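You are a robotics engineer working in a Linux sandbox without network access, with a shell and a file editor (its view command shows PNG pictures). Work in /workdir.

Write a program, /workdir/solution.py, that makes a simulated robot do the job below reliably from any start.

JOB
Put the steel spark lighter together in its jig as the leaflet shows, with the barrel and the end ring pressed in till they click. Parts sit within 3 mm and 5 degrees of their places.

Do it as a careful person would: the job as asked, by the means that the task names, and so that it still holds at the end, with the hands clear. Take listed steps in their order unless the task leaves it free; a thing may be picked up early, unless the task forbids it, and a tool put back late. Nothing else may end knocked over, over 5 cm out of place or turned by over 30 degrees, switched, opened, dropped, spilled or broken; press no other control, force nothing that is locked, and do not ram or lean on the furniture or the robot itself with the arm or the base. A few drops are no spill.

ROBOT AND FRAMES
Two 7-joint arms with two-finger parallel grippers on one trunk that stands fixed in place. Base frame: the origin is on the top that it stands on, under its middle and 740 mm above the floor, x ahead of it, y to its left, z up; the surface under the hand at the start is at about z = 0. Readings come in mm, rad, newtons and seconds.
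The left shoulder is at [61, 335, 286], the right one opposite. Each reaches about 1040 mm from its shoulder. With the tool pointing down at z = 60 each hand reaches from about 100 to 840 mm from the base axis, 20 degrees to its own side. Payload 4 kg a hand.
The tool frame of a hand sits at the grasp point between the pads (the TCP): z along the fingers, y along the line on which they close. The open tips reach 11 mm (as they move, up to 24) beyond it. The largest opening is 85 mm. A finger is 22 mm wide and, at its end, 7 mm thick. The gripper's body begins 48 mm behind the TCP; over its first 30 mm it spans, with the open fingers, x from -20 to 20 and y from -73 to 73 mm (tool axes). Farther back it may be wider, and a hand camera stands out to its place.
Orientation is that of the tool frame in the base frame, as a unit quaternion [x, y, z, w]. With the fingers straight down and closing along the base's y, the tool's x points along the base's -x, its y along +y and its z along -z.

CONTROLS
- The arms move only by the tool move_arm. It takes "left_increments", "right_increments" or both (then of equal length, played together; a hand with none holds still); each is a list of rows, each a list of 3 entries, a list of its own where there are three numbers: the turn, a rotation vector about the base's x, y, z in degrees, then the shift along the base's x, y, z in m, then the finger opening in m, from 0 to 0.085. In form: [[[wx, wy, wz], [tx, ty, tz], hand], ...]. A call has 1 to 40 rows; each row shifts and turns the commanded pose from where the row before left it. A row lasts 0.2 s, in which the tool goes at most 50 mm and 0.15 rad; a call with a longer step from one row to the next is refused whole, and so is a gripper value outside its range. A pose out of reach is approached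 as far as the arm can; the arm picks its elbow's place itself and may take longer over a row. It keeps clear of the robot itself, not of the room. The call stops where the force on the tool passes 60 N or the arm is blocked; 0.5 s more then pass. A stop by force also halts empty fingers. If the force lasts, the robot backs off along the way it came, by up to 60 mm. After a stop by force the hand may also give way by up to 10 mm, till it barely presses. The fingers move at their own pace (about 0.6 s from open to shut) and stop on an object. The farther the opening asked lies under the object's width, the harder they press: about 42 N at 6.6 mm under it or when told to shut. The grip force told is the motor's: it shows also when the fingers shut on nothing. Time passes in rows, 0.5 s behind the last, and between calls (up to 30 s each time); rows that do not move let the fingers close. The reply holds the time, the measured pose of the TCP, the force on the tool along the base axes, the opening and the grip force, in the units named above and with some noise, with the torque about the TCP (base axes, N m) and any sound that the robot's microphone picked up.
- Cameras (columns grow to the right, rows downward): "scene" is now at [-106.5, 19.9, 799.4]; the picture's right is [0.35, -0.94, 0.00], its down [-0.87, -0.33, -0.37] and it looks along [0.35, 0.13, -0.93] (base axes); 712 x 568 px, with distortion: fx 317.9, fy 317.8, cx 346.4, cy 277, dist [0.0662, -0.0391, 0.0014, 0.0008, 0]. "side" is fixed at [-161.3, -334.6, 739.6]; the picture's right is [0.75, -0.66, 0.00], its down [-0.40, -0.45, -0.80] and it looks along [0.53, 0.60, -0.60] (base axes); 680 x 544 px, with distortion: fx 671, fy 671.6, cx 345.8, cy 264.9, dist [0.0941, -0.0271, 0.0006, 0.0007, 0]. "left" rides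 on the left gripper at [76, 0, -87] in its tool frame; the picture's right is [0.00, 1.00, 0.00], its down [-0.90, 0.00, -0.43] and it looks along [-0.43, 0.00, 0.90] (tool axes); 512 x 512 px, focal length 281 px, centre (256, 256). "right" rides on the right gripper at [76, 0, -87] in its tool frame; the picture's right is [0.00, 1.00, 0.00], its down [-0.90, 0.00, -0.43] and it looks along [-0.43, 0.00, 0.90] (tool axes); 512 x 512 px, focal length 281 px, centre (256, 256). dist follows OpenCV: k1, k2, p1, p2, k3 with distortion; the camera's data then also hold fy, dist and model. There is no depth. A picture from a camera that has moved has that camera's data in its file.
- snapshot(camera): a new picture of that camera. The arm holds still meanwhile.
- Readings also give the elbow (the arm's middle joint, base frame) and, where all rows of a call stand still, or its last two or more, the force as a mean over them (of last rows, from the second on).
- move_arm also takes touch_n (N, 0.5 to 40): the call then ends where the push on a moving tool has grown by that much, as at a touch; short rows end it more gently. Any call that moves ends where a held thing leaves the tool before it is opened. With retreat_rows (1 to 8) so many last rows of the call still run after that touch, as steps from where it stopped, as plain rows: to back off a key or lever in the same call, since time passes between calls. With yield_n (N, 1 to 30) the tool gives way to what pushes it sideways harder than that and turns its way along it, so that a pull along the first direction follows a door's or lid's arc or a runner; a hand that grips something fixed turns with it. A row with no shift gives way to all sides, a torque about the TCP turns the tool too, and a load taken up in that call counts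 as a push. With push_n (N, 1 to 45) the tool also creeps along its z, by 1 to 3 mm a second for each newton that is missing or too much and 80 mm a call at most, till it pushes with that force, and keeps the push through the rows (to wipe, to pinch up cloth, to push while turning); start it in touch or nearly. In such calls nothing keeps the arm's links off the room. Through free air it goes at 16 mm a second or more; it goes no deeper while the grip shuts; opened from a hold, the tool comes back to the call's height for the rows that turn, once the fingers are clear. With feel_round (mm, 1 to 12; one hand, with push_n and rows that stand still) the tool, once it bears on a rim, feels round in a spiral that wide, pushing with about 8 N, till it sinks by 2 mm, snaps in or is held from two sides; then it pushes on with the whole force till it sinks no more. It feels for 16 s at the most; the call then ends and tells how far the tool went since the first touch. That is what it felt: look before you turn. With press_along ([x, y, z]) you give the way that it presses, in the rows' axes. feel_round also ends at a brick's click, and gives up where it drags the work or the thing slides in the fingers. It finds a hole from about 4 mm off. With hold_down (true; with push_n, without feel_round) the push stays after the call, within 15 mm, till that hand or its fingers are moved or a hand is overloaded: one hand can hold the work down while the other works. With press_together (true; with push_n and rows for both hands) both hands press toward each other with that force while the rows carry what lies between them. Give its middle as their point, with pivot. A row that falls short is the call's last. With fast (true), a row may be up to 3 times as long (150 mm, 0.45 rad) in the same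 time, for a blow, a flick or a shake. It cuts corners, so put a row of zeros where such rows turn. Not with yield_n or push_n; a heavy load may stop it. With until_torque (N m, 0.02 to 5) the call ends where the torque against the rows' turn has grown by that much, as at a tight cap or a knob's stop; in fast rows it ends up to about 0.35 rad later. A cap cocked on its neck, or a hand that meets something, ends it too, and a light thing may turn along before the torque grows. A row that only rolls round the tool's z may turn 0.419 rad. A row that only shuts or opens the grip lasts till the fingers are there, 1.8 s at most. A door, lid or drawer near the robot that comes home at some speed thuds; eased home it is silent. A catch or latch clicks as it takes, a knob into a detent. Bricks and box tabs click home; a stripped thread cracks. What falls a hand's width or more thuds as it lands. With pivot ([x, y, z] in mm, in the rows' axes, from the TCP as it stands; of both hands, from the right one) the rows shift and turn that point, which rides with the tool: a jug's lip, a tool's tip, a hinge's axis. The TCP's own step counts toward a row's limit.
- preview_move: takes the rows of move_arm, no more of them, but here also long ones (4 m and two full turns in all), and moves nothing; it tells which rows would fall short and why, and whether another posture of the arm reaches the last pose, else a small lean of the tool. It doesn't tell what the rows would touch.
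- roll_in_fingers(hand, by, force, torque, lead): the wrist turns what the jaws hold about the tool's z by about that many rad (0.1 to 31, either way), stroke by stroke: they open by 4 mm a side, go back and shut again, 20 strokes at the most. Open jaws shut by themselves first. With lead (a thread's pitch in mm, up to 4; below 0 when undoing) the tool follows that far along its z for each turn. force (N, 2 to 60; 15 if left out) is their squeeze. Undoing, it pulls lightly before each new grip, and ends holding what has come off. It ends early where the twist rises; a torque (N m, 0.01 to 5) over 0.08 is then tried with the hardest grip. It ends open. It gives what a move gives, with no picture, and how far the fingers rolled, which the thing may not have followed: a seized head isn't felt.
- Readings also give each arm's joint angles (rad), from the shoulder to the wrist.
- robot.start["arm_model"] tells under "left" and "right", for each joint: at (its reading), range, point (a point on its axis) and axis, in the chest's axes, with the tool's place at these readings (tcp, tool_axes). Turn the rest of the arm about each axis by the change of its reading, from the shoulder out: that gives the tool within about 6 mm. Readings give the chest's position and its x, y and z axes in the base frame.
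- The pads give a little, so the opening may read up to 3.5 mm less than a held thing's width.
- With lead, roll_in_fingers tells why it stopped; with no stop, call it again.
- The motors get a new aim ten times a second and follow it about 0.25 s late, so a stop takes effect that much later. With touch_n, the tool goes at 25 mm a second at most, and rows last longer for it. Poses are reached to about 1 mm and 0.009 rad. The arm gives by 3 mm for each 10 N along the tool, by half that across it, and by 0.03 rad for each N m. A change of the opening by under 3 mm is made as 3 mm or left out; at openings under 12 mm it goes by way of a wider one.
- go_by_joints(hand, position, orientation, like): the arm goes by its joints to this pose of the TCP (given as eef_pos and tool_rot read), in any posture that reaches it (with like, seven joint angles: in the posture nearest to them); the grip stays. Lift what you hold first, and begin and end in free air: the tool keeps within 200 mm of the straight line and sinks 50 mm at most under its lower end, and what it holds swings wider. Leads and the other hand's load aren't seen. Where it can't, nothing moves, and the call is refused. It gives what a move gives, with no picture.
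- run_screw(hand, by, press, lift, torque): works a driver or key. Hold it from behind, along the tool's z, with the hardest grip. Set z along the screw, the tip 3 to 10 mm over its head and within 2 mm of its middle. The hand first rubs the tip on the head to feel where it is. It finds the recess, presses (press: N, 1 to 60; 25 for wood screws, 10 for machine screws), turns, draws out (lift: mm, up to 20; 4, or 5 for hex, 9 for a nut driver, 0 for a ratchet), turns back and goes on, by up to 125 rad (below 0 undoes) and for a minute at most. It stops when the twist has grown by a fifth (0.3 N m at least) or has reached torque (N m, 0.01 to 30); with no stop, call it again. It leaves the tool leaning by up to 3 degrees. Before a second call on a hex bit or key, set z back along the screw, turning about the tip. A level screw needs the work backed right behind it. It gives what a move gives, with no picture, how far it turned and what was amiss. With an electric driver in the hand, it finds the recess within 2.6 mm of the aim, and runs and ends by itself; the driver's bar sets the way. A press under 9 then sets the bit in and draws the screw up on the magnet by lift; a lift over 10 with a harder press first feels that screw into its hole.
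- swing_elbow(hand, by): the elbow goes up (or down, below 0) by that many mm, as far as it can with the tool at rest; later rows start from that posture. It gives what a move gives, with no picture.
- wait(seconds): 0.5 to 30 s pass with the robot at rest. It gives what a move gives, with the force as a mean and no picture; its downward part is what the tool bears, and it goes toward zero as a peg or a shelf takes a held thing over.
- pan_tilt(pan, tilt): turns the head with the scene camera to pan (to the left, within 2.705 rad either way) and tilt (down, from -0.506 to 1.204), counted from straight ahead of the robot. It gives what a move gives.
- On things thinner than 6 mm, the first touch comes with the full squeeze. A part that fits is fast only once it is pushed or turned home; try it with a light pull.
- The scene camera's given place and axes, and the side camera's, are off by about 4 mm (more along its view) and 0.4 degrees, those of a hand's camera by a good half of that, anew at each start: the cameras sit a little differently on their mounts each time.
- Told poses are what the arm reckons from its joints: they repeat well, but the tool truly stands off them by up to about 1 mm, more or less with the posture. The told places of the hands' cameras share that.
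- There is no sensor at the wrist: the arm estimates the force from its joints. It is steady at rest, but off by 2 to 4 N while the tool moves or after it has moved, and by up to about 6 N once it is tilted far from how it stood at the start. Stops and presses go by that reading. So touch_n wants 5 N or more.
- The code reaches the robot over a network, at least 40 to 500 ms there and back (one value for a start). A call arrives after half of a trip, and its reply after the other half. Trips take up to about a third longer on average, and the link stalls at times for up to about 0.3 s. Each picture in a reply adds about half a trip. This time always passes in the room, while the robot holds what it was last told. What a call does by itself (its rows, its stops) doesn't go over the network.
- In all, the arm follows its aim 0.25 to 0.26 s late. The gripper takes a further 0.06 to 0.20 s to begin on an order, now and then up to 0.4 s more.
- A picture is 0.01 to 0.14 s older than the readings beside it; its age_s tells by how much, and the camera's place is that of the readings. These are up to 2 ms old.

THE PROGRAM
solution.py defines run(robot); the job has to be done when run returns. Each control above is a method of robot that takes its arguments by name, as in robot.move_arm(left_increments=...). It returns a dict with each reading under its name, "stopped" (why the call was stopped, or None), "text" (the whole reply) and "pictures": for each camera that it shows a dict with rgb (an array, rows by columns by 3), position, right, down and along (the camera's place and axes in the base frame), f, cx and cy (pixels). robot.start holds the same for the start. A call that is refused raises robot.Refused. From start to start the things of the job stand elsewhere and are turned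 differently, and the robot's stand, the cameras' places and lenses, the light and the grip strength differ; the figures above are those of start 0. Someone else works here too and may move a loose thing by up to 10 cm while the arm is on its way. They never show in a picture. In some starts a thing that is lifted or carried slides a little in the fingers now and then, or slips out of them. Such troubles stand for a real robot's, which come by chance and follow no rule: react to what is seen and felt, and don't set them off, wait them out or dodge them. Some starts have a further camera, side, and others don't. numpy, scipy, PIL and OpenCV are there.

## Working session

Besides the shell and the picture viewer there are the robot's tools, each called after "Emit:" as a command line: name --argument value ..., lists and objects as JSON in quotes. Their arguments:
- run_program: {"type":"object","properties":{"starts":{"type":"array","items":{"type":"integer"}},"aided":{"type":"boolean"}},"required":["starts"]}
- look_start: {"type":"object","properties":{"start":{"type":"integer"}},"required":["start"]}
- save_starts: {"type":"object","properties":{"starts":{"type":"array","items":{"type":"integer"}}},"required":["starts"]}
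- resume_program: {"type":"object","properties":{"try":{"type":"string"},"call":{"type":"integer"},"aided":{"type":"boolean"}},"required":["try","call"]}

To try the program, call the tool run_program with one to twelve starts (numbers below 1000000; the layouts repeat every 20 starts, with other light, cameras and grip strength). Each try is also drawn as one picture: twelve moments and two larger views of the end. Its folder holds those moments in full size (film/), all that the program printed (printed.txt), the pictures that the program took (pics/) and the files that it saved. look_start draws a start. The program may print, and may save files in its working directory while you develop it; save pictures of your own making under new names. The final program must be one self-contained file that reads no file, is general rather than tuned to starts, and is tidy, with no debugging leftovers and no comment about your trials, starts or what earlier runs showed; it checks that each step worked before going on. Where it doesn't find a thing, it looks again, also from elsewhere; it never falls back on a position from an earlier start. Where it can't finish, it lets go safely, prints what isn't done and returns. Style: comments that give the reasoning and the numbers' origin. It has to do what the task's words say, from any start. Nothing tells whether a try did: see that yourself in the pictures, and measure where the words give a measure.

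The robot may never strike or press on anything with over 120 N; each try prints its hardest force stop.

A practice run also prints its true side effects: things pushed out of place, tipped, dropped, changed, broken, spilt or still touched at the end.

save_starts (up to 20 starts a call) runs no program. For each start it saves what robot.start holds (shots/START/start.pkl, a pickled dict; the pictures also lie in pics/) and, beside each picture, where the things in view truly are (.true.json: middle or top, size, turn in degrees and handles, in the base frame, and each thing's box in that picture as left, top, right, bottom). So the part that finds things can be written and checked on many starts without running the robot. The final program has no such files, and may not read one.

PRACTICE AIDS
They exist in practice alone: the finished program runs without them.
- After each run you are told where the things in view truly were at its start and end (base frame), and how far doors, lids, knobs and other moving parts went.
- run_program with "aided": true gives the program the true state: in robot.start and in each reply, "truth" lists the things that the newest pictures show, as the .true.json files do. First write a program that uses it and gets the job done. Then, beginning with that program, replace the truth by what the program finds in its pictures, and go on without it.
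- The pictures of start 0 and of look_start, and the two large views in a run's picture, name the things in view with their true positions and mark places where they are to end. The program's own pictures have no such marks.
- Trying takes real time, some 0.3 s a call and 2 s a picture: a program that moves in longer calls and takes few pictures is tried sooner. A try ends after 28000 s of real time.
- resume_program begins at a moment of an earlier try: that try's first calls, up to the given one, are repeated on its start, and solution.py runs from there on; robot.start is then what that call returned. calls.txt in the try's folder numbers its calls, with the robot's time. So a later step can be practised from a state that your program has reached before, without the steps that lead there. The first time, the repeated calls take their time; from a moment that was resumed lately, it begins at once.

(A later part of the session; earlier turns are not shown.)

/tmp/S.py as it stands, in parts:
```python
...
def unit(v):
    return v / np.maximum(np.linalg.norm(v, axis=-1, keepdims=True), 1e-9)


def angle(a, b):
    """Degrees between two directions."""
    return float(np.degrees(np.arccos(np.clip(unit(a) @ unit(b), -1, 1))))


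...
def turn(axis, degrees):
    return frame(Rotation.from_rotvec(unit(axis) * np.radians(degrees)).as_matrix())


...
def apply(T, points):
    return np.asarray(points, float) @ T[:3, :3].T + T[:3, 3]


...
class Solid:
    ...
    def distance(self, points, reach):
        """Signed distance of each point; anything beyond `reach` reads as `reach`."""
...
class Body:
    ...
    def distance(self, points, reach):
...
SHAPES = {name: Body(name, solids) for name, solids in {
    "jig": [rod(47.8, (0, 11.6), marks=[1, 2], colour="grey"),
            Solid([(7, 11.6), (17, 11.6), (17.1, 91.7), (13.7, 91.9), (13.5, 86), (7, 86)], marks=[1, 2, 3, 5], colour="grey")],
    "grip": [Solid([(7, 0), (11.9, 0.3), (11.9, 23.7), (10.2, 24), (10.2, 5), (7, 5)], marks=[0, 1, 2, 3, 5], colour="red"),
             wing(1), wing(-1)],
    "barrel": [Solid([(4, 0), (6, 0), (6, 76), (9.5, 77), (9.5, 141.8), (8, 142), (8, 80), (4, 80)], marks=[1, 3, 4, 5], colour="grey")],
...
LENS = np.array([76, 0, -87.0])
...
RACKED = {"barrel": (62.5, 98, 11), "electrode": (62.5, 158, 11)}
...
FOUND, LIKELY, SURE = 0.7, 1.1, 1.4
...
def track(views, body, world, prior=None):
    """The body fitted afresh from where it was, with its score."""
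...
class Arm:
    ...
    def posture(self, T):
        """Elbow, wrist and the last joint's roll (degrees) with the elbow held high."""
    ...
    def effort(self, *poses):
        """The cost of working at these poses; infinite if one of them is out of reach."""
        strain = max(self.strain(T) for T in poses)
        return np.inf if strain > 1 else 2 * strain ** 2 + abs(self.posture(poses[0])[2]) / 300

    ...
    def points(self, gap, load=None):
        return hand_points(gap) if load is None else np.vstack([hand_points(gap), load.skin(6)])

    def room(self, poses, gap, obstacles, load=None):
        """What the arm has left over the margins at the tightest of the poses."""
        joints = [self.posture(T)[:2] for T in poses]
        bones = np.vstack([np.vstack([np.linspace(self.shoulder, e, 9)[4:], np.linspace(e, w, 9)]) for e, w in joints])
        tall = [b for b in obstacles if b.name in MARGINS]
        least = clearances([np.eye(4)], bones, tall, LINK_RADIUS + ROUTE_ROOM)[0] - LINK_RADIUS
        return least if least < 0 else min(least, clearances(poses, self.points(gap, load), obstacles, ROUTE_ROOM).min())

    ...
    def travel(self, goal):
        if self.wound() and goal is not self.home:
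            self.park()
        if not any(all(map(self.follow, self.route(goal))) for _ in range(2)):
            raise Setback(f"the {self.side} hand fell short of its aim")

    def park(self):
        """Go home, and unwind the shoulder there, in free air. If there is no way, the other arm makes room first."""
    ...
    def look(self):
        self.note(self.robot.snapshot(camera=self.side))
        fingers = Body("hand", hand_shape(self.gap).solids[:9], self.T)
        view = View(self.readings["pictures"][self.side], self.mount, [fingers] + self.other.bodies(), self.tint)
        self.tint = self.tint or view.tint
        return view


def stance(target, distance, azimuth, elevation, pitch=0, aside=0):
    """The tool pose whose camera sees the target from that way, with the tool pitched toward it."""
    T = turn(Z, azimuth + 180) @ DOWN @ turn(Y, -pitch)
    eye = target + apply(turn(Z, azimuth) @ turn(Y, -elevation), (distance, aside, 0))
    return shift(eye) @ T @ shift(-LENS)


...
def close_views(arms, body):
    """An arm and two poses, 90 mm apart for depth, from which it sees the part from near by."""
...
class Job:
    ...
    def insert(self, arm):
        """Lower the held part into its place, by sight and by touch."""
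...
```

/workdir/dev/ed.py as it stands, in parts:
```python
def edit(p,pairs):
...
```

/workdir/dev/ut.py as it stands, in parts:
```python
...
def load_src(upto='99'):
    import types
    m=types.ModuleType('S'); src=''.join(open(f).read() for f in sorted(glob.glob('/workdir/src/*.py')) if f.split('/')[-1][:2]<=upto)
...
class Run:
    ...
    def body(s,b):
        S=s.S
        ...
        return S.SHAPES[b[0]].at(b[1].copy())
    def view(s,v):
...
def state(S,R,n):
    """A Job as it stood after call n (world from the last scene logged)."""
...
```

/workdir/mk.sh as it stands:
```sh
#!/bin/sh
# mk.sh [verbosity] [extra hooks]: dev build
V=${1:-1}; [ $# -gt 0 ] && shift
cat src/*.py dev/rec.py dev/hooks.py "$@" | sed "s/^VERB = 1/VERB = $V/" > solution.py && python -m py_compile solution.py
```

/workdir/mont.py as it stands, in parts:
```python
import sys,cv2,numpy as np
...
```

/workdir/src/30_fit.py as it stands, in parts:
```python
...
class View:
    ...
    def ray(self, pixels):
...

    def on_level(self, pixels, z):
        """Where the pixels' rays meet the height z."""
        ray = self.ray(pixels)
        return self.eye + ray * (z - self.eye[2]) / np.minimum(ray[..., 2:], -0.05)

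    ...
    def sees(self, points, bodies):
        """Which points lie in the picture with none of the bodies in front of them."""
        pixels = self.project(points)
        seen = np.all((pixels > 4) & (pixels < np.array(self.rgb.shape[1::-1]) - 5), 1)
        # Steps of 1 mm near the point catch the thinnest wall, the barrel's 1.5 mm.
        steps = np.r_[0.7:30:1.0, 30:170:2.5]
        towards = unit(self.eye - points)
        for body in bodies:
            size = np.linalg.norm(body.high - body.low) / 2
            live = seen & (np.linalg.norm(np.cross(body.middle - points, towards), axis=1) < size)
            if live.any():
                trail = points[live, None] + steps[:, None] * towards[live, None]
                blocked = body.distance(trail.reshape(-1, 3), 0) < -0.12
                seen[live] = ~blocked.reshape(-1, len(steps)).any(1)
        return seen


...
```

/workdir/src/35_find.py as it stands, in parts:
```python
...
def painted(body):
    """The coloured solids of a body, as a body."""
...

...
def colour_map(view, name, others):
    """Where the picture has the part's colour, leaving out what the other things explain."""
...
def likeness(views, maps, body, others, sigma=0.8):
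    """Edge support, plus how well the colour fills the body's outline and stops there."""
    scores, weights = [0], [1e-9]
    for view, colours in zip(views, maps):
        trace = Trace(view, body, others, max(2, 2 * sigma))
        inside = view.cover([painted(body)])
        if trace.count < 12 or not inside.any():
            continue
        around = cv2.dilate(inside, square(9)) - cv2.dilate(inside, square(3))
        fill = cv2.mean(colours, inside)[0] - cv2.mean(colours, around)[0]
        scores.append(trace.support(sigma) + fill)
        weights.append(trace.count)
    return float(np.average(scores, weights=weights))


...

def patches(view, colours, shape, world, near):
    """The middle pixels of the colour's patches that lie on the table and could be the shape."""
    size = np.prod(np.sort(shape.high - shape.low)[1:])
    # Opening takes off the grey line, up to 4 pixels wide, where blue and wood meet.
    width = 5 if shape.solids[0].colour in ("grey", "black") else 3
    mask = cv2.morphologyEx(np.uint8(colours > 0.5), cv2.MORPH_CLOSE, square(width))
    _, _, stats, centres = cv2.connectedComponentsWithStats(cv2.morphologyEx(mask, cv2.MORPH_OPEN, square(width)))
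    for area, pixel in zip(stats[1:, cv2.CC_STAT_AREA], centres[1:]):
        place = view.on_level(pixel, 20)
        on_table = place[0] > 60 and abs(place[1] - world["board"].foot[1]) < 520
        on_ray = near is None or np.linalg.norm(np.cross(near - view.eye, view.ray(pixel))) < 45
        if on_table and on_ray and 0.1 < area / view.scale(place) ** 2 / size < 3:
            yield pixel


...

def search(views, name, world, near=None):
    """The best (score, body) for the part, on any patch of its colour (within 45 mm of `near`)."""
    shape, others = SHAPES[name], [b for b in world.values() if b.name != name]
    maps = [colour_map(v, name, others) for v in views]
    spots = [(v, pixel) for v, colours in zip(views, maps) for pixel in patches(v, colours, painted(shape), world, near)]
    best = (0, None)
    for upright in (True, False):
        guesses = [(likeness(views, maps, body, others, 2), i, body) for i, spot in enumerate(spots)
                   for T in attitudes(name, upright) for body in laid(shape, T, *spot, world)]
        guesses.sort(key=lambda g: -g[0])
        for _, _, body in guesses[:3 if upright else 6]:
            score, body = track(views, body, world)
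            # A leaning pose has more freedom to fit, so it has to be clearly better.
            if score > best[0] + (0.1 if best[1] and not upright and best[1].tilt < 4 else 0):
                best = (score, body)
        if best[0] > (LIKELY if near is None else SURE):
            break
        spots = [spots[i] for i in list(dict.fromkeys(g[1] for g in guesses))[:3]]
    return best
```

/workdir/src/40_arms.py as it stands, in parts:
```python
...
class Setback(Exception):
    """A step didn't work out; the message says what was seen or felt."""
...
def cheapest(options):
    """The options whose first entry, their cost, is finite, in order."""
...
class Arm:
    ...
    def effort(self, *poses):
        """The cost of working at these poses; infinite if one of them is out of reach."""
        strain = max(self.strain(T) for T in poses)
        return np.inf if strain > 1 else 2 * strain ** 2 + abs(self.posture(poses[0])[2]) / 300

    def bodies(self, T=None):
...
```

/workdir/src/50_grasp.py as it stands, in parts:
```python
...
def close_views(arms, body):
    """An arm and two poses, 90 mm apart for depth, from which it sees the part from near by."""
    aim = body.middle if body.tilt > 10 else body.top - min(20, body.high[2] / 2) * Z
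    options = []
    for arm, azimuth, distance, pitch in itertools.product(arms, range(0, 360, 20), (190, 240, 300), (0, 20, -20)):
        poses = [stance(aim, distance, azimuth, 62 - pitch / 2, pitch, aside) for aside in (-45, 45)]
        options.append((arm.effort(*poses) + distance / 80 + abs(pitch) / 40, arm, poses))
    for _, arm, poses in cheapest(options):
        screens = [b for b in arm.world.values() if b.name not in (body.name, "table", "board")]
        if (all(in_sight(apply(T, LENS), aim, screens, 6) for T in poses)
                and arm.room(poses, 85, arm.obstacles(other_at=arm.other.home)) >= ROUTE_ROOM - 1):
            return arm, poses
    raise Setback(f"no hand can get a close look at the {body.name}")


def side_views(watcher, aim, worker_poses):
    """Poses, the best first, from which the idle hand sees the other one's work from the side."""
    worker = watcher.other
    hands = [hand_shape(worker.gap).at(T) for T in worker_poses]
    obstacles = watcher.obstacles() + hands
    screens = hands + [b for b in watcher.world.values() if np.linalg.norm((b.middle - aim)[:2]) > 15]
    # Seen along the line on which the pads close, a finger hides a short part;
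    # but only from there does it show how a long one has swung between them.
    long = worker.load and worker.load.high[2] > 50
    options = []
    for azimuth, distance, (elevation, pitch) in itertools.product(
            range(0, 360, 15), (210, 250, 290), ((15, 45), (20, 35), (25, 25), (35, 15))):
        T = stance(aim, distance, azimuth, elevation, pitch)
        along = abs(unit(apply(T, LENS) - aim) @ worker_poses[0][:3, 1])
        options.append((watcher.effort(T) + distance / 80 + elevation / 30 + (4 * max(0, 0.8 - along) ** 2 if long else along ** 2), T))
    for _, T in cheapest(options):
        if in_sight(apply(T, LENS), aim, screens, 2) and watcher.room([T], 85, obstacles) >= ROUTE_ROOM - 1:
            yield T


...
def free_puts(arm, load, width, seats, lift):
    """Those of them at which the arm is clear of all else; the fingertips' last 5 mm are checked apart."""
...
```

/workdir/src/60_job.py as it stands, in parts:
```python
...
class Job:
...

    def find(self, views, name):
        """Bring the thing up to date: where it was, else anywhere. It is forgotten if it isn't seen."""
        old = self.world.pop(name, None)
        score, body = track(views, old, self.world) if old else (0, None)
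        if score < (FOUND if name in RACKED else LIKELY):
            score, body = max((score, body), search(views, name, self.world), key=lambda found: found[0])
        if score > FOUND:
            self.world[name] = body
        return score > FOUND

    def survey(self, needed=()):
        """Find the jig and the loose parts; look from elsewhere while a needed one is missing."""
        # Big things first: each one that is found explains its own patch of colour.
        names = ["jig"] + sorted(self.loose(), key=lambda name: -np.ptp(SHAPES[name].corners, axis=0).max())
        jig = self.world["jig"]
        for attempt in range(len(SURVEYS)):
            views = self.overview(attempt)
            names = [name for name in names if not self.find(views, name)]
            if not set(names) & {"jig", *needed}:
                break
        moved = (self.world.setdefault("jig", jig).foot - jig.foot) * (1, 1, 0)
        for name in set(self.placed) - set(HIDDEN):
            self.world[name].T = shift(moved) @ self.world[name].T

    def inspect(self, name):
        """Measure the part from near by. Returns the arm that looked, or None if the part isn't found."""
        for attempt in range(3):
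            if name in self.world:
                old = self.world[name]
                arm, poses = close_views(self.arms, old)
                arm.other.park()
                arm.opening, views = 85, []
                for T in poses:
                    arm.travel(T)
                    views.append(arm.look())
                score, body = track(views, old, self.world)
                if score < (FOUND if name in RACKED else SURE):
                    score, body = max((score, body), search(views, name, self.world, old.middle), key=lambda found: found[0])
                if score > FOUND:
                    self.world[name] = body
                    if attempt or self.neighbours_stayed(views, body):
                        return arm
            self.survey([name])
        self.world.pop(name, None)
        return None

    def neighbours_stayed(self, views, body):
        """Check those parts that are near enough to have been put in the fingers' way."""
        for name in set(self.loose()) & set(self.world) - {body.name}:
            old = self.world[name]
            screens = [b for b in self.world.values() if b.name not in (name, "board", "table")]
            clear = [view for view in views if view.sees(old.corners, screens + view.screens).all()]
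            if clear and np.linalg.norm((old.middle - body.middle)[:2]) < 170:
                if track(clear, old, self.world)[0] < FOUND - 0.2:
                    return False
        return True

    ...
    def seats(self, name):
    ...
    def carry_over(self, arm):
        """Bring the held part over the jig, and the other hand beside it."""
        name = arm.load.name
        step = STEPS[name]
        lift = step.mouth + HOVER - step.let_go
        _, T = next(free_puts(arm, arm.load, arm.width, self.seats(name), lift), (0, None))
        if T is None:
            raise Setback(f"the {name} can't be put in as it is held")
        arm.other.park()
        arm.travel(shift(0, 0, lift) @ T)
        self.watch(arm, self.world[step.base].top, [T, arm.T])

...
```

```bash
cd /workdir; export OMP_NUM_THREADS=1; cat > t24.py <<'E'
import sys; sys.path.insert(0,'dev')
from ut import *
S=load_src()
for run,n in (('025_start130',88),('023_start103',119)):
  R=Run(S,run); J=state(S,R,n); aim=J.world['grip'].top; print(run,aim)
  for a in J.arms:
    obs=[b for b in a.world.values()]
    for az in range(0,360,15):
        out=[]
        for d,(el,p) in S.itertools.product((210,290),((15,45),(20,35),(25,25),(35,15))):
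            T=S.stance(aim,d,az,el,p); e,w,r=a.posture(T)
            ok=a.effort(T)<9 and a.room([T],85,obs)>=11
            out.append('%3.0f/%2.0f/%4.0f'%(np.linalg.norm(w-a.shoulder),S.angle(w-e,T[:3,2]),w[0]) if ok else ' '*11)
        if ''.join(out).strip() and a.sign*np.sin(np.radians(az))>-.3 and (a.sign>0): print(a.side[0],'%3d'%az,' | '.join(out))
E
python t24.py
```

```text
025_start130 [364.59 -78.93 121.88]
l   0             |             | 680/97/ 580 | 645/85/ 521 |             |             |             |            
l  15             |             | 642/87/ 573 | 616/78/ 515 |             |             |             |            
l  30             |             |             |             |             |             |             | 626/83/ 557
l  45             |             |             | 546/64/ 475 |             |             | 581/76/ 568 | 577/74/ 521
l  60 490/66/ 518 | 491/60/ 496 | 495/56/ 472 | 508/56/ 443 | 517/74/ 556 | 513/69/ 534 | 513/65/ 509 | 525/65/ 475
l  75 413/54/ 444 | 425/48/ 433 | 442/45/ 420 | 471/49/ 405 | 424/62/ 464 | 432/56/ 452 | 445/53/ 439 | 474/57/ 422
l  90             |             |             | 439/42/ 365 | 329/50/ 365 | 352/44/ 365 | 380/42/ 365 | 429/50/ 365
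l 105             |             |             | 416/36/ 324 |             | 283/30/ 277 | 327/31/ 290 | 394/44/ 307
l 135             |             |             |             |             |             |             | 376/40/ 208
l 150             |             |             | 418/37/ 229 |             | 289/32/  72 | 332/32/ 115 | 397/44/ 173
l 165 345/44/  69 | 370/37/ 111 | 399/35/ 156 | 443/43/ 214 |             |             | 387/44/  86 | 433/51/ 150
l 180             | 432/49/ 102 | 448/46/ 149 | 475/50/ 208 |             |             | 452/55/  77 | 480/58/ 143
l 195 499/67/  69 | 498/61/ 111 | 500/57/ 156 | 512/57/ 214 |             |             | 521/66/  86 | 531/66/ 150
l 345             |             |             | 668/91/ 515 |             |             |             |            
023_start103 [365.16  19.04 121.34]
l   0             |             |             | 588/78/ 521 |             |             |             | 656/93/ 587
l  15             |             |             | 563/73/ 516 |             |             |             |            
l  30             |             | 555/75/ 552 | 533/68/ 500 |             |             |             | 586/79/ 557
l  45             | 524/73/ 551 | 509/66/ 518 | 499/61/ 476 |             |             | 554/77/ 569 | 541/72/ 522
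l  60 472/70/ 518 | 464/63/ 497 | 459/57/ 473 | 463/55/ 443 | 512/79/ 557 | 501/73/ 534 | 492/67/ 509 | 493/65/ 476
l  75 398/60/ 444 | 400/53/ 433 | 407/48/ 421 | 426/48/ 406 | 427/68/ 464 | 424/62/ 453 | 427/58/ 440 | 443/59/ 423
l  90 321/50/ 365 | 336/42/ 365 | 357/38/ 365 | 392/42/ 365 | 336/58/ 365 | 346/52/ 365 | 361/49/ 365 | 396/52/ 365
l 105             |             | 313/28/ 309 | 363/36/ 325 |             |             | 302/39/ 291 | 356/46/ 308
l 120             |             |             | 344/31/ 287 |             |             |             | 328/41/ 254
l 150             |             |             | 345/31/ 230 |             |             |             | 330/42/ 173
l 165             | 282/32/ 111 | 315/29/ 157 | 365/36/ 214 |             |             | 306/40/  87 | 358/47/ 151
l 180             | 341/43/ 102 | 360/39/ 150 | 394/42/ 209 |             |             | 366/49/  77 | 399/53/ 143
l 195 403/60/  69 | 405/54/ 111 | 411/49/ 157 | 428/49/ 214 |             |             | 431/58/  87 | 447/59/ 151
l 345             |             |             | 606/82/ 516 |             |             |             |            
```

```bash
cd /workdir; export OMP_NUM_THREADS=1; python - <<'E'
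import sys; sys.path.insert(0,'dev')
from ed import edit
edit('src/30_fit.py',[
('''        steps = np.r_[0.7:30:1.0, 30:170:2.5]
''','''        steps = np.r_[0.7:30:1.0, 30:170:2.5, 170:np.linalg.norm(self.eye - points.mean(0)) - 60:4]
'''),
('''                trail = points[live, None] + steps[:, None] * towards[live, None]
                blocked = body.distance(trail.reshape(-1, 3), 0) < -0.12
                seen[live] = ~blocked.reshape(-1, len(steps)).any(1)
''','''                away = np.linalg.norm(body.middle - points[live], axis=1)
                near = steps[(steps > away.min() - size) & (steps < away.max() + size)]
                trail = points[live, None] + near[:, None] * towards[live, None]
                blocked = body.distance(trail.reshape(-1, 3), 0) < -0.12
                seen[live] = ~blocked.reshape(live.sum(), len(near)).any(1)
'''),
])
edit('src/35_find.py',[
('def patches(view, colours, shape, world, near):','def patches(view, colours, shape, world):'),
('''        on_ray = near is None or np.linalg.norm(np.cross(near - view.eye, view.ray(pixel))) < 45
        if on_table and on_ray and 0.1''','''        if on_table and 0.1'''),
('''def search(views, name, world, near=None):
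    """The best (score, body) for the part, on any patch of its colour (within 45 mm of `near`)."""
''','''def search(views, name, world, near=None, avoid=()):
    """The best (score, body) for the part, on any patch of its colour: within 45 mm of `near`, not at `avoid`."""
    def wanted(view, pixel):
        miss = [np.linalg.norm(np.cross(point - view.eye, view.ray(pixel))) for point in (avoid if near is None else [near])]
        return min(miss, default=np.inf) > 25 if near is None else miss[0] < 45

'''),
('''for pixel in patches(v, colours, painted(shape), world, near)]''','''
             for pixel in patches(v, colours, painted(shape), world) if wanted(v, pixel)]'''),
])
E
sed -i 's/zip(views, maps) $/zip(views, maps)/' src/35_find.py
python - <<'E'
import sys; sys.path.insert(0,'/workdir/dev')
from ed import edit
edit('/workdir/src/35_find.py',[
(('def search(views, name, world, near=None, avoid=()):','    best = (0, None)\n    for upright'),'''def search(views, name, world, near=None, avoid=()):
    """The best (score, body) for the part, on any patch of its colour that is by `near` and not by the points `avoid`."""
    shape, others = SHAPES[name], [b for b in world.values() if b.name != name]
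    maps = [colour_map(v, name, others) for v in views]
    spots = [(v, pixel) for v, colours in zip(views, maps) for pixel in patches(v, colours, painted(shape), world)
             if (near is None or v.miss(pixel, near) < 45) and all(v.miss(pixel, point) > 25 for point in avoid)]
'''),
])
edit('/workdir/src/30_fit.py',[
('''    def on_level(self, pixels, z):''','''    def miss(self, pixel, point):
        """By how much the pixel's ray misses the point."""
        return np.linalg.norm(np.cross(point - self.eye, self.ray(pixel)))

    def on_level(self, pixels, z):'''),
])
E
cat dev/ed.py; sed -n '/^def search/,$p' src/35_find.py
```

```text
def edit(p,pairs):
    s=open(p).read()
    for a,b in pairs:
        if isinstance(a,tuple):
            i=s.index(a[0]); j=s.index(a[1],i); s=s[:i]+b+s[j:]
        else:
            assert s.count(a)==1,(s.count(a),a); s=s.replace(a,b)
    open(p,'w').write(s)
def search(views, name, world, near=None, avoid=()):
    """The best (score, body) for the part, on any patch of its colour that is by `near` and not by the points `avoid`."""
    shape, others = SHAPES[name], [b for b in world.values() if b.name != name]
    maps = [colour_map(v, name, others) for v in views]
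    spots = [(v, pixel) for v, colours in zip(views, maps) for pixel in patches(v, colours, painted(shape), world)
             if (near is None or v.miss(pixel, near) < 45) and all(v.miss(pixel, point) > 25 for point in avoid)]
    best = (0, None)
    for upright in (True, False):
        guesses = [(likeness(views, maps, body, others, 2), i, body) for i, spot in enumerate(spots)
                   for T in attitudes(name, upright) for body in laid(shape, T, *spot, world)]
        guesses.sort(key=lambda g: -g[0])
        for _, _, body in guesses[:3 if upright else 6]:
            score, body = track(views, body, world)
            # A leaning pose has more freedom to fit, so it has to be clearly better.
            if score > best[0] + (0.1 if best[1] and not upright and best[1].tilt < 4 else 0):
                best = (score, body)
        if best[0] > (LIKELY if near is None else SURE):
            break
        spots = [spots[i] for i in list(dict.fromkeys(g[1] for g in guesses))[:3]]
    return best
```

```bash
cd /workdir; export OMP_NUM_THREADS=1; python - <<'E'
import sys; sys.path.insert(0,'dev')
from ed import edit
edit('src/60_job.py',[
('''    def find(self, views, name):
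        """Bring the thing up to date: where it was, else anywhere. It is forgotten if it isn't seen."""''',
'''    def find(self, views, name, avoid=()):
        """Bring the thing up to date: where it was, else anywhere. It is forgotten if it isn't seen."""'''),
('search(views, name, self.world), key=lambda found: found[0])','search(views, name, self.world, avoid=avoid), key=lambda found: found[0])'),
('''    def survey(self, needed=()):
        """Find the jig and the loose parts; look from elsewhere while a needed one is missing."""''',
'''    def survey(self, needed=(), avoid=()):
        """Find the jig and the loose parts; look from elsewhere while a needed one is missing.

        `avoid` lists places at which the needed parts are known not to be.
        """'''),
('if not self.find(views, name)]','if not self.find(views, name, avoid if name in needed else ())]'),
('''        for attempt in range(3):
            if name in self.world:
''','''        mistaken = []
        for attempt in range(4):
            if name in self.world:
'''),
('''                        return arm
            self.survey([name])
        self.world.pop(name, None)
        return None
''','''                        return arm
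                else:
                    # From afar a shadow can pass for a black part; it mustn't do so twice.
                    mistaken.append(self.world.pop(name).middle)
            elif attempt > 1:
                break
            self.survey([name], mistaken)
        self.world.pop(name, None)
        return None
'''),
('''        _, T = next(free_puts(arm, arm.load, arm.width, self.seats(name), lift), (0, None))
        if T is None:
            raise Setback(f"the {name} can't be put in as it is held")
''','''        # The other hand watches most easily from 65 degrees to its own side of straight ahead.
        easy = turn(Z, 65 * arm.other.sign)[:3, 0]
        puts = cheapest((cost + blindness(arm.load, T, easy), T)
                        for cost, T in free_puts(arm, arm.load, arm.width, self.seats(name), lift))
        if not puts:
            raise Setback(f"the {name} can't be put in as it is held")
        T = puts[0][1]
'''),
])
edit('src/50_grasp.py',[
('''def side_views(watcher''','''def blindness(load, T, direction):
    """The cost of watching a hand at the pose T from that direction.

    Seen along the line on which the pads close, a finger hides a short part;
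    but only from there does it show how a long one has swung between them.
    """
    along = abs(direction @ T[:3, 1])
    return 4 * max(0, 0.8 - along) ** 2 if load and load.high[2] > 50 else along ** 2


def side_views(watcher'''),
(('''    # Seen along the line on which the pads close, a finger hides a short part;
    # but only''','''    options = []
    for azimuth, distance, (el'''),''),
(('        along = abs(unit(apply(T, LENS) - aim)','    for _, T in cheapest(options):\n        if in_sight'),
'''        blind = blindness(worker.load, worker_poses[0], unit(apply(T, LENS) - aim))
        options.append((watcher.effort(T) + distance / 80 + elevation / 30 + blind, T))
'''),
])
edit('src/40_arms.py',[
('''        return np.inf if strain > 1 else 2 * strain ** 2 + abs(self.posture(poses[0])[2]) / 300
''','''        _, wrist, roll = self.posture(poses[0])
        # With the wrist near the shoulder, or beside the mast, a small move swings the elbow far round.
        cramped = max(0, 420 - np.linalg.norm(wrist - self.shoulder)) / 50 + max(0, 180 - wrist[0]) / 60
        return np.inf if strain > 1 else 2 * strain ** 2 + abs(roll) / 300 + cramped
'''),
])
E
python t22.py 025_start130 312 ring 2>&1 | tail -3; cat t18.py | head -50
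```

```text
    for p in S.patches(v,m,S.painted(S.SHAPES[name]),W,None):
             ~~~~~~~~~^^^^^^^^^^^^^^^^^^^^^^^^^^^^^^^^^^^^^^
TypeError: patches() takes 4 positional arguments but 5 were given
from t9 import *
import itertools
def job(i):
    J=setup(i); w=J.world; out=f'{i}:'
    for n,st in S.STEPS.items():
        t=time.time(); b=w[n]; A=J.arms; H=S.HANDLES[n]
        g=J.direct_grasp(A,b)
        if not g:
            sp=S.free_spots(w,n)
            for lying in S.ways_to_rest(n):
                g=S.choose_grasp(A,b,H[-1:] if lying else H,lambda l:S.rests(l,sp,lying),40)
                if g: break
            if not g: out+=f'\n  {n} NONE'
            else:
                del w[n]; out+=f'\n  {n} reloc lying={lying} {g.arm.side} cost {g.cost:.1f} t {time.time()-t:.0f}:'
                for c,T in itertools.islice(S.free_puts(g.arm,g.load,g.width,S.rests(g.load,sp,lying),40),15):
                    bb=g.load.at(T@g.load.T); d=J.direct_grasp(A,bb)
                    out+=f'\n      {c:.1f} {bb.middle.round(0)} h {S.heading(bb.axis):.0f} '+('-' if not d else f'{d.arm.side} {d.cost:.1f} lean {S.angle(d.T[:3,2],-S.Z):.0f} pitch {S.angle(d.load.axis,-S.Z):.0f}')+f' t {time.time()-t:.0f}'
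        elif g.cost>3: out+=f'\n   {n} {g.arm.side} cost {g.cost:.1f} lean {S.angle(g.T[:3,2],-S.Z):.0f} pitch {S.angle(g.load.axis,-S.Z):.0f} t {time.time()-t:.0f}'
        w.pop(n,None)
        if n not in S.HIDDEN: w[n]=S.SHAPES[n].at(J.seat(n,st.seat))
    return out
for o in Pool(2).map(job,list(map(int,sys.argv[1:]))): print(o)
```

```bash
cd /workdir; export OMP_NUM_THREADS=1; python - <<'E'
import sys; sys.path.insert(0,'dev')
from ed import edit
edit('src/60_job.py',[
(('        mistaken = []\n','    def neighbours_stayed'),'''        mistaken = []
        for attempt in range(4):
            if attempt or name not in self.world:
                self.survey([name], mistaken)
            if name not in self.world:
                break
            old = self.world[name]
            arm, poses = close_views(self.arms, old)
            arm.other.park()
            arm.opening, views = 85, []
            for T in poses:
                arm.travel(T)
                views.append(arm.look())
            score, body = track(views, old, self.world)
            if score < (FOUND if name in RACKED else SURE):
                score, body = max((score, body), search(views, name, self.world, old.middle), key=lambda found: found[0])
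            if score > FOUND:
                self.world[name] = body
                if attempt or self.neighbours_stayed(views, body):
                    return arm
            else:
                # From afar a shadow can pass for a black part; it mustn't do so twice.
                mistaken.append(self.world.pop(name).middle)
        return None

'''),
])
E
sed -i 's/,W,None):/,W):/' t22.py; python t22.py 025_start130 312 ring 2>&1 | tail -5; time python t18.py 0 1 2 3 4 5 6 7 8 9 10 11 12 13 14 15 16 17 18 19 | grep -v "^      "
```

```text
[269.26 115.1 ] [441.66  52.29  16.97] 0.43 0.42 ['0.40', '0.47']
[274.87  85.65] [ 475.16 -253.03    6.  ] 0.22 0.20 ['0.16', '0.24']
[ 40.91 114.24] [441.36  51.18  16.97] 0.43 0.43 ['0.40', '0.49']
[213.5  296.46] [ 152.03 -154.14    6.  ] 1.36 1.30 ['0.89', '1.60']
1.3021275583668444 [ 153.29 -154.71    7.06] 0.01655607530019618
0:
1:
   grip right cost 11.0 lean 25 pitch 65 t 1
2:
3:
  grip reloc lying=True right cost 5.7 t 4:
4:
5:
6:
7:
   plunger right cost 6.4 lean 10 pitch 80 t 3
8:
9:
10:
   slug left cost 4.4 lean 20 pitch 20 t 3
   plunger left cost 6.2 lean 18 pitch 90 t 2
11:
12:
   ring left cost 4.0 lean 12 pitch 45 t 1
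13:
   ring right cost 3.5 lean 1 pitch 35 t 2
14:
15:
   ring left cost 3.8 lean 8 pitch 45 t 1
16:
17:
18:
19:
real	1m16.876s
user	2m23.457s
sys	0m2.281s
```

```bash
cd /workdir; ./mk.sh 1
```

```text
(no output)
```

Emit:
run_program --starts '[130,133,120,126]' --aided true

```text
start 130: the program ran to its end; ended at 930 s after 379 calls; force stops 0; side effects: none; picture: runs/026_start130/film.png
truly, at the start (base frame, mm): finger grip middle [330.0, 115.0, 23.0], turned -5.0 degrees; long electrode middle [418.0, 78.0, 54.0], turned -90.0 degrees; piezo crystal middle [302.0, -4.0, 20.0], turned -138.0 degrees; striker slug middle [495.0, -299.0, 7.0], turned -22.0 degrees; push plunger middle [502.0, -215.0, 13.0], turned -70.0 degrees; steel barrel middle [417.0, 18.0, 82.0], turned -90.0 degrees; end ring middle [226.0, -210.0, 12.0], turned 153.0 degrees; upright jig middle [365.0, -80.0, 57.0], turned -90.0 degrees; spark lighter leaflet middle [619.0, -96.0, 133.0], turned -90.0 degrees; spark lighter board middle [355.0, -80.0, 28.0], turned -90.0 degrees; large burner top middle [450.0, 75.0, 759.0], turned -90.0 degrees; large flame ring middle [430.0, 155.0, 760.0], turned -90.0 degrees; large burner cup middle [510.0, 165.0, 766.0], turned -90.0 degrees; stove knob middle [450.0, 2.0, 762.0], turned -90.0 degrees
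truly, at the end (base frame, mm): finger grip middle [366.0, -80.0, 109.0], turned 89.0 degrees; long electrode middle [366.0, -80.0, 72.0], turned -70.0 degrees; piezo crystal middle [366.0, -80.0, 124.0], turned -111.0 degrees; striker slug middle [366.0, -80.0, 140.0], turned -139.0 degrees; push plunger middle [366.0, -81.0, 173.0], turned -154.0 degrees; steel barrel middle [366.0, -80.0, 96.0], turned -120.0 degrees; end ring middle [366.0, -80.0, 165.0], turned -126.0 degrees
1
#202 t458  gate ('barrel', 142) False h 155.1 F [-0.2  0.4 -0.7] looks 1
#211 t470  gate ('barrel', 142) True h 136.0 F [-0.3  0.5 -0.1] looks 2
#217 t485  bore crystal True 0.433
#224 t503 inspect slug right [ 495. -297.    7.] tilt 0 e[ 0.2  2.1 -0.2]/0
#234 t535  pick right cost 2.6 lean 0 pitch 0 gap 14.1
#248 t562  gate ('barrel', 142) True h 137.4 F [0.8 0.8 0.2] looks 2
#254 t607  bore slug True 0.000
#259 t617 inspect plunger right [ 502. -213.   13.] tilt 75 e[-0.4  1.9  0.3]/76
#271 t654  pick left cost 6.5 lean 15 pitch 90 gap 10.6
#290 t696  gate ('barrel', 142) True h 123.3 F [0.8 3.3 7.1] looks 2
#294 t703  sight plunger h 122.6 off [-0.31 -0.93] tilt 1.3 wing -0.5 sup [0.59 0.57 0.52 0.61] e[-0.2  1.  -0.3]/1
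#304 t730  sight plunger h 123.1 off [-0.01 -0.83] tilt 1.6 wing -1.0 sup [0.67 0.58 0.66 0.62] e[-0.2  0.7  0.1]/1
#312 t750  sight plunger h 121.3 off [-0.31 -0.34] tilt 1.4 wing -1.0 sup [0.67 0.58 0.64 0.66] e[-0.   0.2  0.2]/1
#312 t750  press plunger []
#320 t774 inspect ring left [ 227. -210.   12.] tilt 35 e[ 0.5 -0.2  0.2]/35
#326 t792  pick left cost 3.1 lean 0 pitch 35 gap 24.3
#340 t822  gate ('plunger', 168) True h 161.2 F [0.3 0.9 0.3] looks 1
#345 t832  gate ('barrel', 142) True h 135.5 F [0.7 1.6 4.9] looks 1
#349 t836  sight ring h 135.6 off [0.53 0.32] tilt 0.3 wing -1.0 sup [0.63 0.59 0.61 0.65 0.68] e[0.  1.  0.5]/0
#356 t853  sight ring h 136.3 off [0.25 0.24] tilt 1.5 wing -0.6 sup [0.6  0.56 0.5  0.61 0.66] e[-0.   0.8  1.3]/0
   #361 t=869 ['stopped in row 3 (left hand): the held thing left the tool; the commanded pose is now the measured one']
#364 t872  sight ring h 135.1 off [-0.18 -0.21] tilt 1.2 wing -0.7 sup [0.61 0.57 0.52 0.69 0.65] e[-0.2  0.4  1.1]/0
#364 t872  press ring ['heard: snap']
#366 t872  sight grip h 86.5 off [ 0.55 -0.2 ] tilt 0.5 wing -0.7 sup [0.61 0.5  0.69 0.65 0.57] e[-0.4  0.1  0.5]/0
#366 t872  straighten looks 1 wing -0.7
#368 t872  sight grip h 86.6 off [ 0.55 -0.14] tilt 0.6 wing -0.7 sup [0.6  0.49 0.7  0.65 0.56] e[-0.4 -0.1  0.5]/0
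#370 t872  sight barrel h -71.9 off [0.53 0.91] tilt 0.1 wing -0.8 sup [0.6  0.56 0.69 0.64 0.49] e[0.1 0.6 0.5]/0
#372 t872  sight plunger h 122.6 off [-0.3   0.06] tilt 0.8 wing -0.7 sup [0.6  0.56 0.49 0.65 0.69] e[-0.4  1.1  1.1]/1
#374 t872  sight ring h 135.1 off [-0.07 -0.42] tilt 1.1 wing -0.8 sup [0.6  0.56 0.48 0.69 0.65] e[-0.1 -0.1  1.1]/0
The lighter is put together, and the barrel and the ring have clicked.
END t=930 calls=379 cpu=260

start 133: the program did not end by itself; ended at 512 s after 231 calls; force stops 0; side effects: none; picture: runs/026_start133/film.png
truly, at the start (base frame, mm): finger grip middle [274.0, 151.0, 23.0], turned 165.0 degrees; long electrode middle [368.0, 228.0, 54.0], turned -90.0 degrees; piezo crystal middle [200.0, -136.0, 20.0], turned -117.0 degrees; striker slug middle [455.0, 41.0, 7.0], turned 84.0 degrees; push plunger middle [396.0, -158.0, 37.0], turned -43.0 degrees; steel barrel middle [367.0, 168.0, 82.0], turned -90.0 degrees; end ring middle [434.0, 108.0, 12.0], turned 154.0 degrees; spark lighter leaflet middle [565.0, 70.0, 133.0], turned -90.0 degrees; upright jig middle [315.0, 70.0, 57.0], turned -90.0 degrees; spark lighter board middle [305.0, 70.0, 28.0], turned -90.0 degrees
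truly, at the end (base frame, mm): finger grip middle [312.0, 71.0, 109.0], turned -89.0 degrees; long electrode middle [328.0, 74.0, 137.0], turned -136.0 degrees; piezo crystal middle [200.0, -136.0, 20.0], turned -116.0 degrees; striker slug middle [455.0, 41.0, 7.0], turned 84.0 degrees; push plunger middle [396.0, -158.0, 37.0], turned -43.0 degrees; steel barrel middle [312.0, 71.0, 96.0], turned -134.0 degrees; end ring middle [434.0, 108.0, 12.0], turned 154.0 degrees; upright jig middle [313.0, 71.0, 57.0], turned -89.0 degrees; spark lighter board middle [305.0, 70.0, 28.0], turned -90.0 degrees; spark lighter leaflet middle [565.0, 70.0, 133.0], turned -90.0 degrees
#44 t100 survey 2 missing []
#50 t115 inspect grip right [274. 150.  24.] tilt 0 e[-0.3 -0.7  0.5]/0
#57 t131  pick right cost 0.4 lean 0 pitch 0 gap 24.0
#69 t155  gate ('jig', 92) True h 87.3 F [-0.7  3.3  1.3] looks 1
#73 t159  sight grip h 86.4 off [ 0.19 -0.18] tilt 0.1 wing -0.2 sup [0.57 0.47] e[-0.4 -1.3  0.4]/0
#81 t177 inspect barrel left [368. 168.  82.] tilt 0 e[ 0.5  0.1 -0.3]/0
#88 t197  pick right cost 0.3 lean 0 pitch 0 gap 18.8
#104 t231  gate ('grip', 5) True h -71.7 F [ 1.9 -2.2 -0.9] looks 1
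#108 t235  sight barrel h -70.2 off [ 0.24 -0.16] tilt 0.1 wing -0.7 sup [0.58 0.52 0.51] e[-1.  -1.1  1.3]/0
#116 t251  sight barrel h -71.5 off [0.22 0.02] tilt 0.1 wing -0.8 sup [0.57 0.53 0.52] e[-0.1 -0.9  1.1]/0
#116 t251  press barrel ['heard: snap']
#121 t263 inspect electrode left [368. 228.  54.] tilt 1 e[ 0.2  0.4 -0.4]/1
#128 t283  pick right cost 1.2 lean 1 pitch 0 gap 14.0
#137 t302  gate ('barrel', 142) True h 135.6 F [ 3.  -0.7  1.2] looks 1
#152 t321  gate ('barrel', 66) False h 65.1 F [ 6.4 -0.3  5.7] looks 4
#159 t331  gate ('barrel', 66) False h 71.1 F [ 2.6 -1.8 -1.8] looks 2
#169 t348  gate ('barrel', 142) True h 135.1 F [ 0.2  0.4 -1.6] looks 1
#178 t362  gate ('barrel', 66) True h 58.5 F [ 5.5 -2.3  4.2] looks 2
#183 t376  bore electrode False 0.000
#188 t390 survey 2 missing []
#193 t405 inspect electrode right [389. 213.  15.] tilt 94 e[  60.6  139.1 -121.7]/7
Setback with the electrode: the electrode didn't end in its place.
#200 t429 survey 2 missing []
#218 t474 survey 6 missing ['electrode']
#218 t474 inspect electrode NOT FOUND
Setback with the electrode: the electrode wasn't found.
#225 t490 survey 2 missing ['electrode']

start 120: the program did not end by itself; ended at 394 s after 195 calls; force stops 0; side effects: none; picture: runs/026_start120/film.png
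truly, at the start (base frame, mm): finger grip middle [256.0, 320.0, 23.0], turned 69.0 degrees; long electrode middle [368.0, 278.0, 54.0], turned -90.0 degrees; piezo crystal middle [212.0, 205.0, 20.0], turned -92.0 degrees; striker slug middle [419.0, 83.0, 18.0], turned 100.0 degrees; push plunger middle [439.0, -81.0, 26.0], turned 89.0 degrees; steel barrel middle [367.0, 218.0, 82.0], turned -90.0 degrees; end ring middle [265.0, 197.0, 17.0], turned -124.0 degrees; upright jig middle [315.0, 120.0, 57.0], turned -90.0 degrees; spark lighter leaflet middle [565.0, 120.0, 133.0], turned -90.0 degrees; spark lighter board middle [305.0, 120.0, 28.0], turned -90.0 degrees
truly, at the end (base frame, mm): finger grip middle [316.0, 120.0, 109.0], turned 90.0 degrees; long electrode middle [316.0, 120.0, 72.0], turned -130.0 degrees; piezo crystal middle [315.0, 120.0, 124.0], turned -69.0 degrees; striker slug middle [419.0, 83.0, 18.0], turned 100.0 degrees; push plunger middle [439.0, -81.0, 26.0], turned 89.0 degrees; steel barrel middle [316.0, 120.0, 96.0], turned -135.0 degrees; end ring middle [265.0, 197.0, 17.0], turned -124.0 degrees; upright jig middle [315.0, 120.0, 57.0], turned -90.0 degrees; spark lighter board middle [305.0, 120.0, 28.0], turned -90.0 degrees; spark lighter leaflet middle [565.0, 120.0, 133.0], turned -90.0 degrees
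#44 t99 survey 2 missing []
#52 t117 inspect grip right [256. 321.  24.] tilt 0 e[-0.1  1.4  1.2]/0
#58 t131  pick right cost 1.2 lean 10 pitch 10 gap 24.0
#70 t153  gate ('jig', 92) True h 86.6 F [-0.1  0.1  2.8] looks 1
#74 t156  sight grip h 86.8 off [ 0.47 -0.22] tilt 0.2 wing -0.3 sup [0.64 0.56] e[-0.1  1.3  0.7]/0
#81 t172 inspect barrel left [367. 218.  83.] tilt 0 e[ 0.5 -0.5  1. ]/0
#89 t192  pick right cost 0.7 lean 0 pitch 0 gap 18.8
#102 t218  gate ('grip', 5) True h -70.6 F [-0.6 -0.6  3.7] looks 1
#106 t222  sight barrel h -70.4 off [-0.09  0.57] tilt 0.1 wing -0.9 sup [0.61 0.59 0.66] e[-0.4  0.5  0.9]/0
#114 t237  sight barrel h -71.4 off [0.2  0.41] tilt 0.1 wing -0.8 sup [0.61 0.61 0.64] e[0.6 0.7 0.9]/0
#114 t237  press barrel ['heard: snap']
#120 t250 inspect electrode right [368. 280.  54.] tilt 1 e[-0.2  1.7  0.2]/1
#126 t263  pick right cost 2.1 lean 10 pitch 10 gap 14.0
#138 t283  gate ('barrel', 142) True h 136.0 F [ 0.8 -0.9  1.5] looks 1
#142 t290  gate ('barrel', 66) False h 74.6 F [1.5 0.4 2.2] looks 1
#149 t297  gate ('barrel', 66) True h 64.2 F [0.7 0.3 1.9] looks 2
#154 t308  bore electrode True 0.117
#158 t314 inspect crystal right [212. 206.  20.] tilt 0 e[ 0.2  1.2 -0.1]/0
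Setback with the crystal: the crystal is no longer where it was.
#168 t340 survey 2 missing []
#173 t351 inspect crystal right [205. 116.  20.] tilt 0 e[0.4 0.9 0.3]/0
#179 t364  pick right cost 0.4 lean 0 pitch 0 gap 14.0
#191 t382  gate ('barrel', 142) True h 136.3 F [0.1 1.1 1.4] looks 2

start 126: the program did not end by itself; ended at 813 s after 382 calls; force stops 0; side effects: sg ring is still touched; picture: runs/026_start126/film.png
truly, at the start (base frame, mm): finger grip middle [144.0, 125.0, 23.0], turned -83.0 degrees; long electrode middle [318.0, 78.0, 54.0], turned -90.0 degrees; piezo crystal middle [143.0, -203.0, 20.0], turned 161.0 degrees; striker slug middle [322.0, -355.0, 18.0], turned -177.0 degrees; push plunger middle [262.0, -375.0, 26.0], turned -146.0 degrees; steel barrel middle [317.0, 18.0, 82.0], turned -90.0 degrees; end ring middle [163.0, -92.0, 17.0], turned -14.0 degrees; spark lighter leaflet middle [517.0, -150.0, 133.0], turned -90.0 degrees; upright jig middle [265.0, -80.0, 57.0], turned -90.0 degrees; gas stove board middle [455.0, -80.0, 753.0], turned -90.0 degrees; spark lighter board middle [255.0, -80.0, 28.0], turned -90.0 degrees
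truly, at the end (base frame, mm): finger grip middle [266.0, -80.0, 109.0], turned -92.0 degrees; long electrode middle [266.0, -80.0, 72.0], turned -106.0 degrees; piezo crystal middle [265.0, -80.0, 124.0], turned 84.0 degrees; striker slug middle [266.0, -80.0, 140.0], turned -159.0 degrees; push plunger middle [266.0, -80.0, 173.0], turned -86.0 degrees; steel barrel middle [266.0, -80.0, 96.0], turned -61.0 degrees; end ring middle [266.0, -80.0, 228.0], turned -30.0 degrees; spark lighter leaflet middle [517.0, -150.0, 133.0], turned -90.0 degrees; upright jig middle [265.0, -80.0, 57.0], turned -90.0 degrees; spark lighter board middle [255.0, -80.0, 28.0], turned -90.0 degrees
ing 1.8 sup [0.58 0.5  0.59] e[-0.4 -0.9  1.2]/0
#119 t253  press barrel ['heard: snap']
#126 t270 inspect electrode right [318.  77.  53.] tilt 1 e[-0.  -0.8 -0.9]/1
#132 t283  pick right cost 1.3 lean 1 pitch 0 gap 13.5
#142 t302  gate ('barrel', 142) True h 134.9 F [ 0.8 -1.1 -1. ] looks 1
#149 t312  gate ('barrel', 66) False h 70.2 F [ 0.6 -2.1  4.5] looks 2
#156 t320  gate ('barrel', 66) False h 68.9 F [-1.7  0.5  0.4] looks 1
#167 t338  gate ('barrel', 142) True h 135.6 F [-2.  -0.3  2. ] looks 1
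#174 t348  gate ('barrel', 66) False h 69.4 F [-1.3 -1.9  1.4] looks 2
#181 t354  gate ('barrel', 66) True h 63.4 F [0.5 0.2 0.9] looks 2
#186 t367  bore electrode True 0.108
#193 t387 inspect crystal left [ 143. -203.   20.] tilt 0 e[ 0.2  0.1 -0.4]/0
#199 t403  pick left cost 0.9 lean 0 pitch 0 gap 13.5
#210 t424  gate ('barrel', 142) False h 154.8 F [0.5 1.3 1.3] looks 1
#214 t429  gate ('barrel', 142) False h 154.7 F [1.  0.3 1.4] looks 1
#222 t440  gate ('barrel', 142) False h 153.0 F [ 0.5 -0.3  0.8] looks 1
#226 t445  gate ('barrel', 142) False h 154.4 F [1.4 0.5 0.5] looks 1
#242 t505  gate ('barrel', 142) False h 155.2 F [-1.2  0.5  0.5] looks 3
#258 t525  gate ('barrel', 142) True h 136.6 F [-0.8 -0.2  1. ] looks 4
#264 t539  bore crystal True 0.483
#269 t550 inspect slug right [ 322. -357.   18.] tilt 0 e[ 0.3 -1.7 -0.2]/0
#277 t572  pick left cost 2.7 lean 10 pitch 10 gap 13.5
#289 t593  gate ('barrel', 142) True h 138.7 F [ 1.3 -0.4  0.8] looks 2
#295 t607  bore slug True 0.000
#301 t620 inspect plunger right [ 262. -376.   26.] tilt 0 e[ 0.3 -1.2 -0.1]/0
#309 t644  pick left cost 2.5 lean 10 pitch 10 gap 10.8
#327 t678  gate ('barrel', 142) True h 124.2 F [-1.   2.3 11.7] looks 2
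#331 t686  sight plunger h 124.2 off [0.83 0.4 ] tilt 2.1 wing -1.7 sup [0.59 0.5  0.5  0.52] e[ 0.1 -0.5  0.3]/1
#338 t700  sight plunger h 124.8 off [0.76 0.57] tilt 1.8 wing -1.7 sup [0.57 0.52 0.51 0.49] e[ 0.1 -0.6  0.8]/1
#346 t717  sight plunger h 121.2 off [0.49 0.03] tilt 0.9 wing -1.7 sup [0.58 0.51 0.53 0.49] e[ 0.2 -0.8 -0. ]/1
#346 t717  press plunger []
#352 t730 inspect ring left [163. -92.  18.] tilt 0 e[ 0.4 -0.1  0.6]/0
   #359 t=745 ['stopped in row 7 (left hand): the held thing left the tool; the commanded pose is now the measured one']
Setback with the ring: the ring slipped out of the fingers.
#367 t763 survey 2 missing []
#372 t775 inspect ring left [164. -91.  18.] tilt 0 e[ 0.7 -0.3  1. ]/0
#378 t789  pick left cost 1.6 lean 0 pitch 0 gap 24.8
```

```bash
cd /workdir; export OMP_NUM_THREADS=1; ls runs/026_start133 runs/026_start126; tail -3 runs/026_start133/calls.txt; cat dev/rec.py; cat calls.py
```

```text
runs/026_start126:
calls.txt
film
film.png
pics
printed.txt
solution.py

runs/026_start133:
calls.txt
film
film.png
pics
printed.txt
solution.py
229 498.4 s snapshot
230 505.2 s move_arm
231 511.8 s snapshot


# ---- dev recorder ----
import pickle as _pk, traceback as _tb, time as _tm
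np.set_printoptions(precision=2, suppress=True, linewidth=200)
LOG = []
class _Rec:
    def __init__(s, r): s._r = r; s.start = r.start; s.Refused = r.Refused; s.n = 0; s.truth = {}; s.clock = 0; s.upd(r.start)
    def upd(s, rep):
        for o in rep.get('truth') or []: s.truth[o['name'].split()[-1]] = o
        s.clock = rep.get('clock', s.clock)
    def __getattr__(s, name):
        f = getattr(s._r, name)
        def g(**k):
            s.n += 1
            rep = f(**k); s.upd(rep)
            for c, p in (rep.get('pictures') or {}).items(): p['n'] = (s.n, c)
            LOG.append(('call', s.n, name, k, {a: b for a, b in rep.items() if a != 'pictures'}))
            odd = [l[:110] for l in rep['text'].split('\n') if (l.startswith(('heard', 'stopped in')) or 'out of reach' in l) and 'as was asked' not in l and 'snap' not in l]
            if odd: print('   #%d t=%.0f' % (s.n, s.clock), odd)
            return rep
        return g
_vinit = View.__init__
def _vi(self, picture, *a, **k):
    _vinit(self, picture, *a, **k); self.n = picture.get('n')
View.__init__ = _vi
def _b(b): return (b.name, b.T.copy(), len(b.solids), 2 * b.solids[0].low[1] if b.name == 'hand' else 0)
def _v(v): return dict(n=v.n, T=v.T.copy(), told=v.told, screens=[_b(b) for b in v.screens if b.name != 'link'])
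_run = run
def run(robot):
    global R
    R = _Rec(robot)
    for c, p in robot.start['pictures'].items(): p['n'] = (0, c)
    try: _run(R)
    except Exception: print(_tb.format_exc())
    print('END t=%.0f calls=%d cpu=%.0f' % (R.clock, R.n, _tm.process_time()))
    _pk.dump(LOG, open('log.pkl', 'wb'))
from dev.ut import *
S=load_src(); R=Run(S,sys.argv[1]); lo,hi=int(sys.argv[2]),int(sys.argv[3]); last={}
for e in R.L:
    if e[0]!='call' or 'left_eef_pos' not in e[4]: continue
    rep=e[4]
    if lo<=e[1]<=hi:
        side=[s for s in('left','right') if s+'_increments' in e[3]]
        if side:
            s=side[0]; rows=e[3][s+'_increments']; d=np.sum([r[1] for r in rows],0)*1000; w=np.sum([r[0] for r in rows],0)
            p=np.array(rep[s+'_eef_pos']); p0=np.array(last[s+'_eef_pos'])
            print(e[1],'t%.1f'%rep['clock'],s[0],len(rows),'ask',d,'w',w.round(1),'err',p-p0-d,'p',p,'F',rep[s+'_force'],'gap',rep[s+'_finger_gap'],{k:v for k,v in e[3].items() if 'incr' not in k},'STOP' if rep['stopped'] else '')
        else: print(e[1],'t%.1f'%rep['clock'],e[2],e[3])
    last=rep
```

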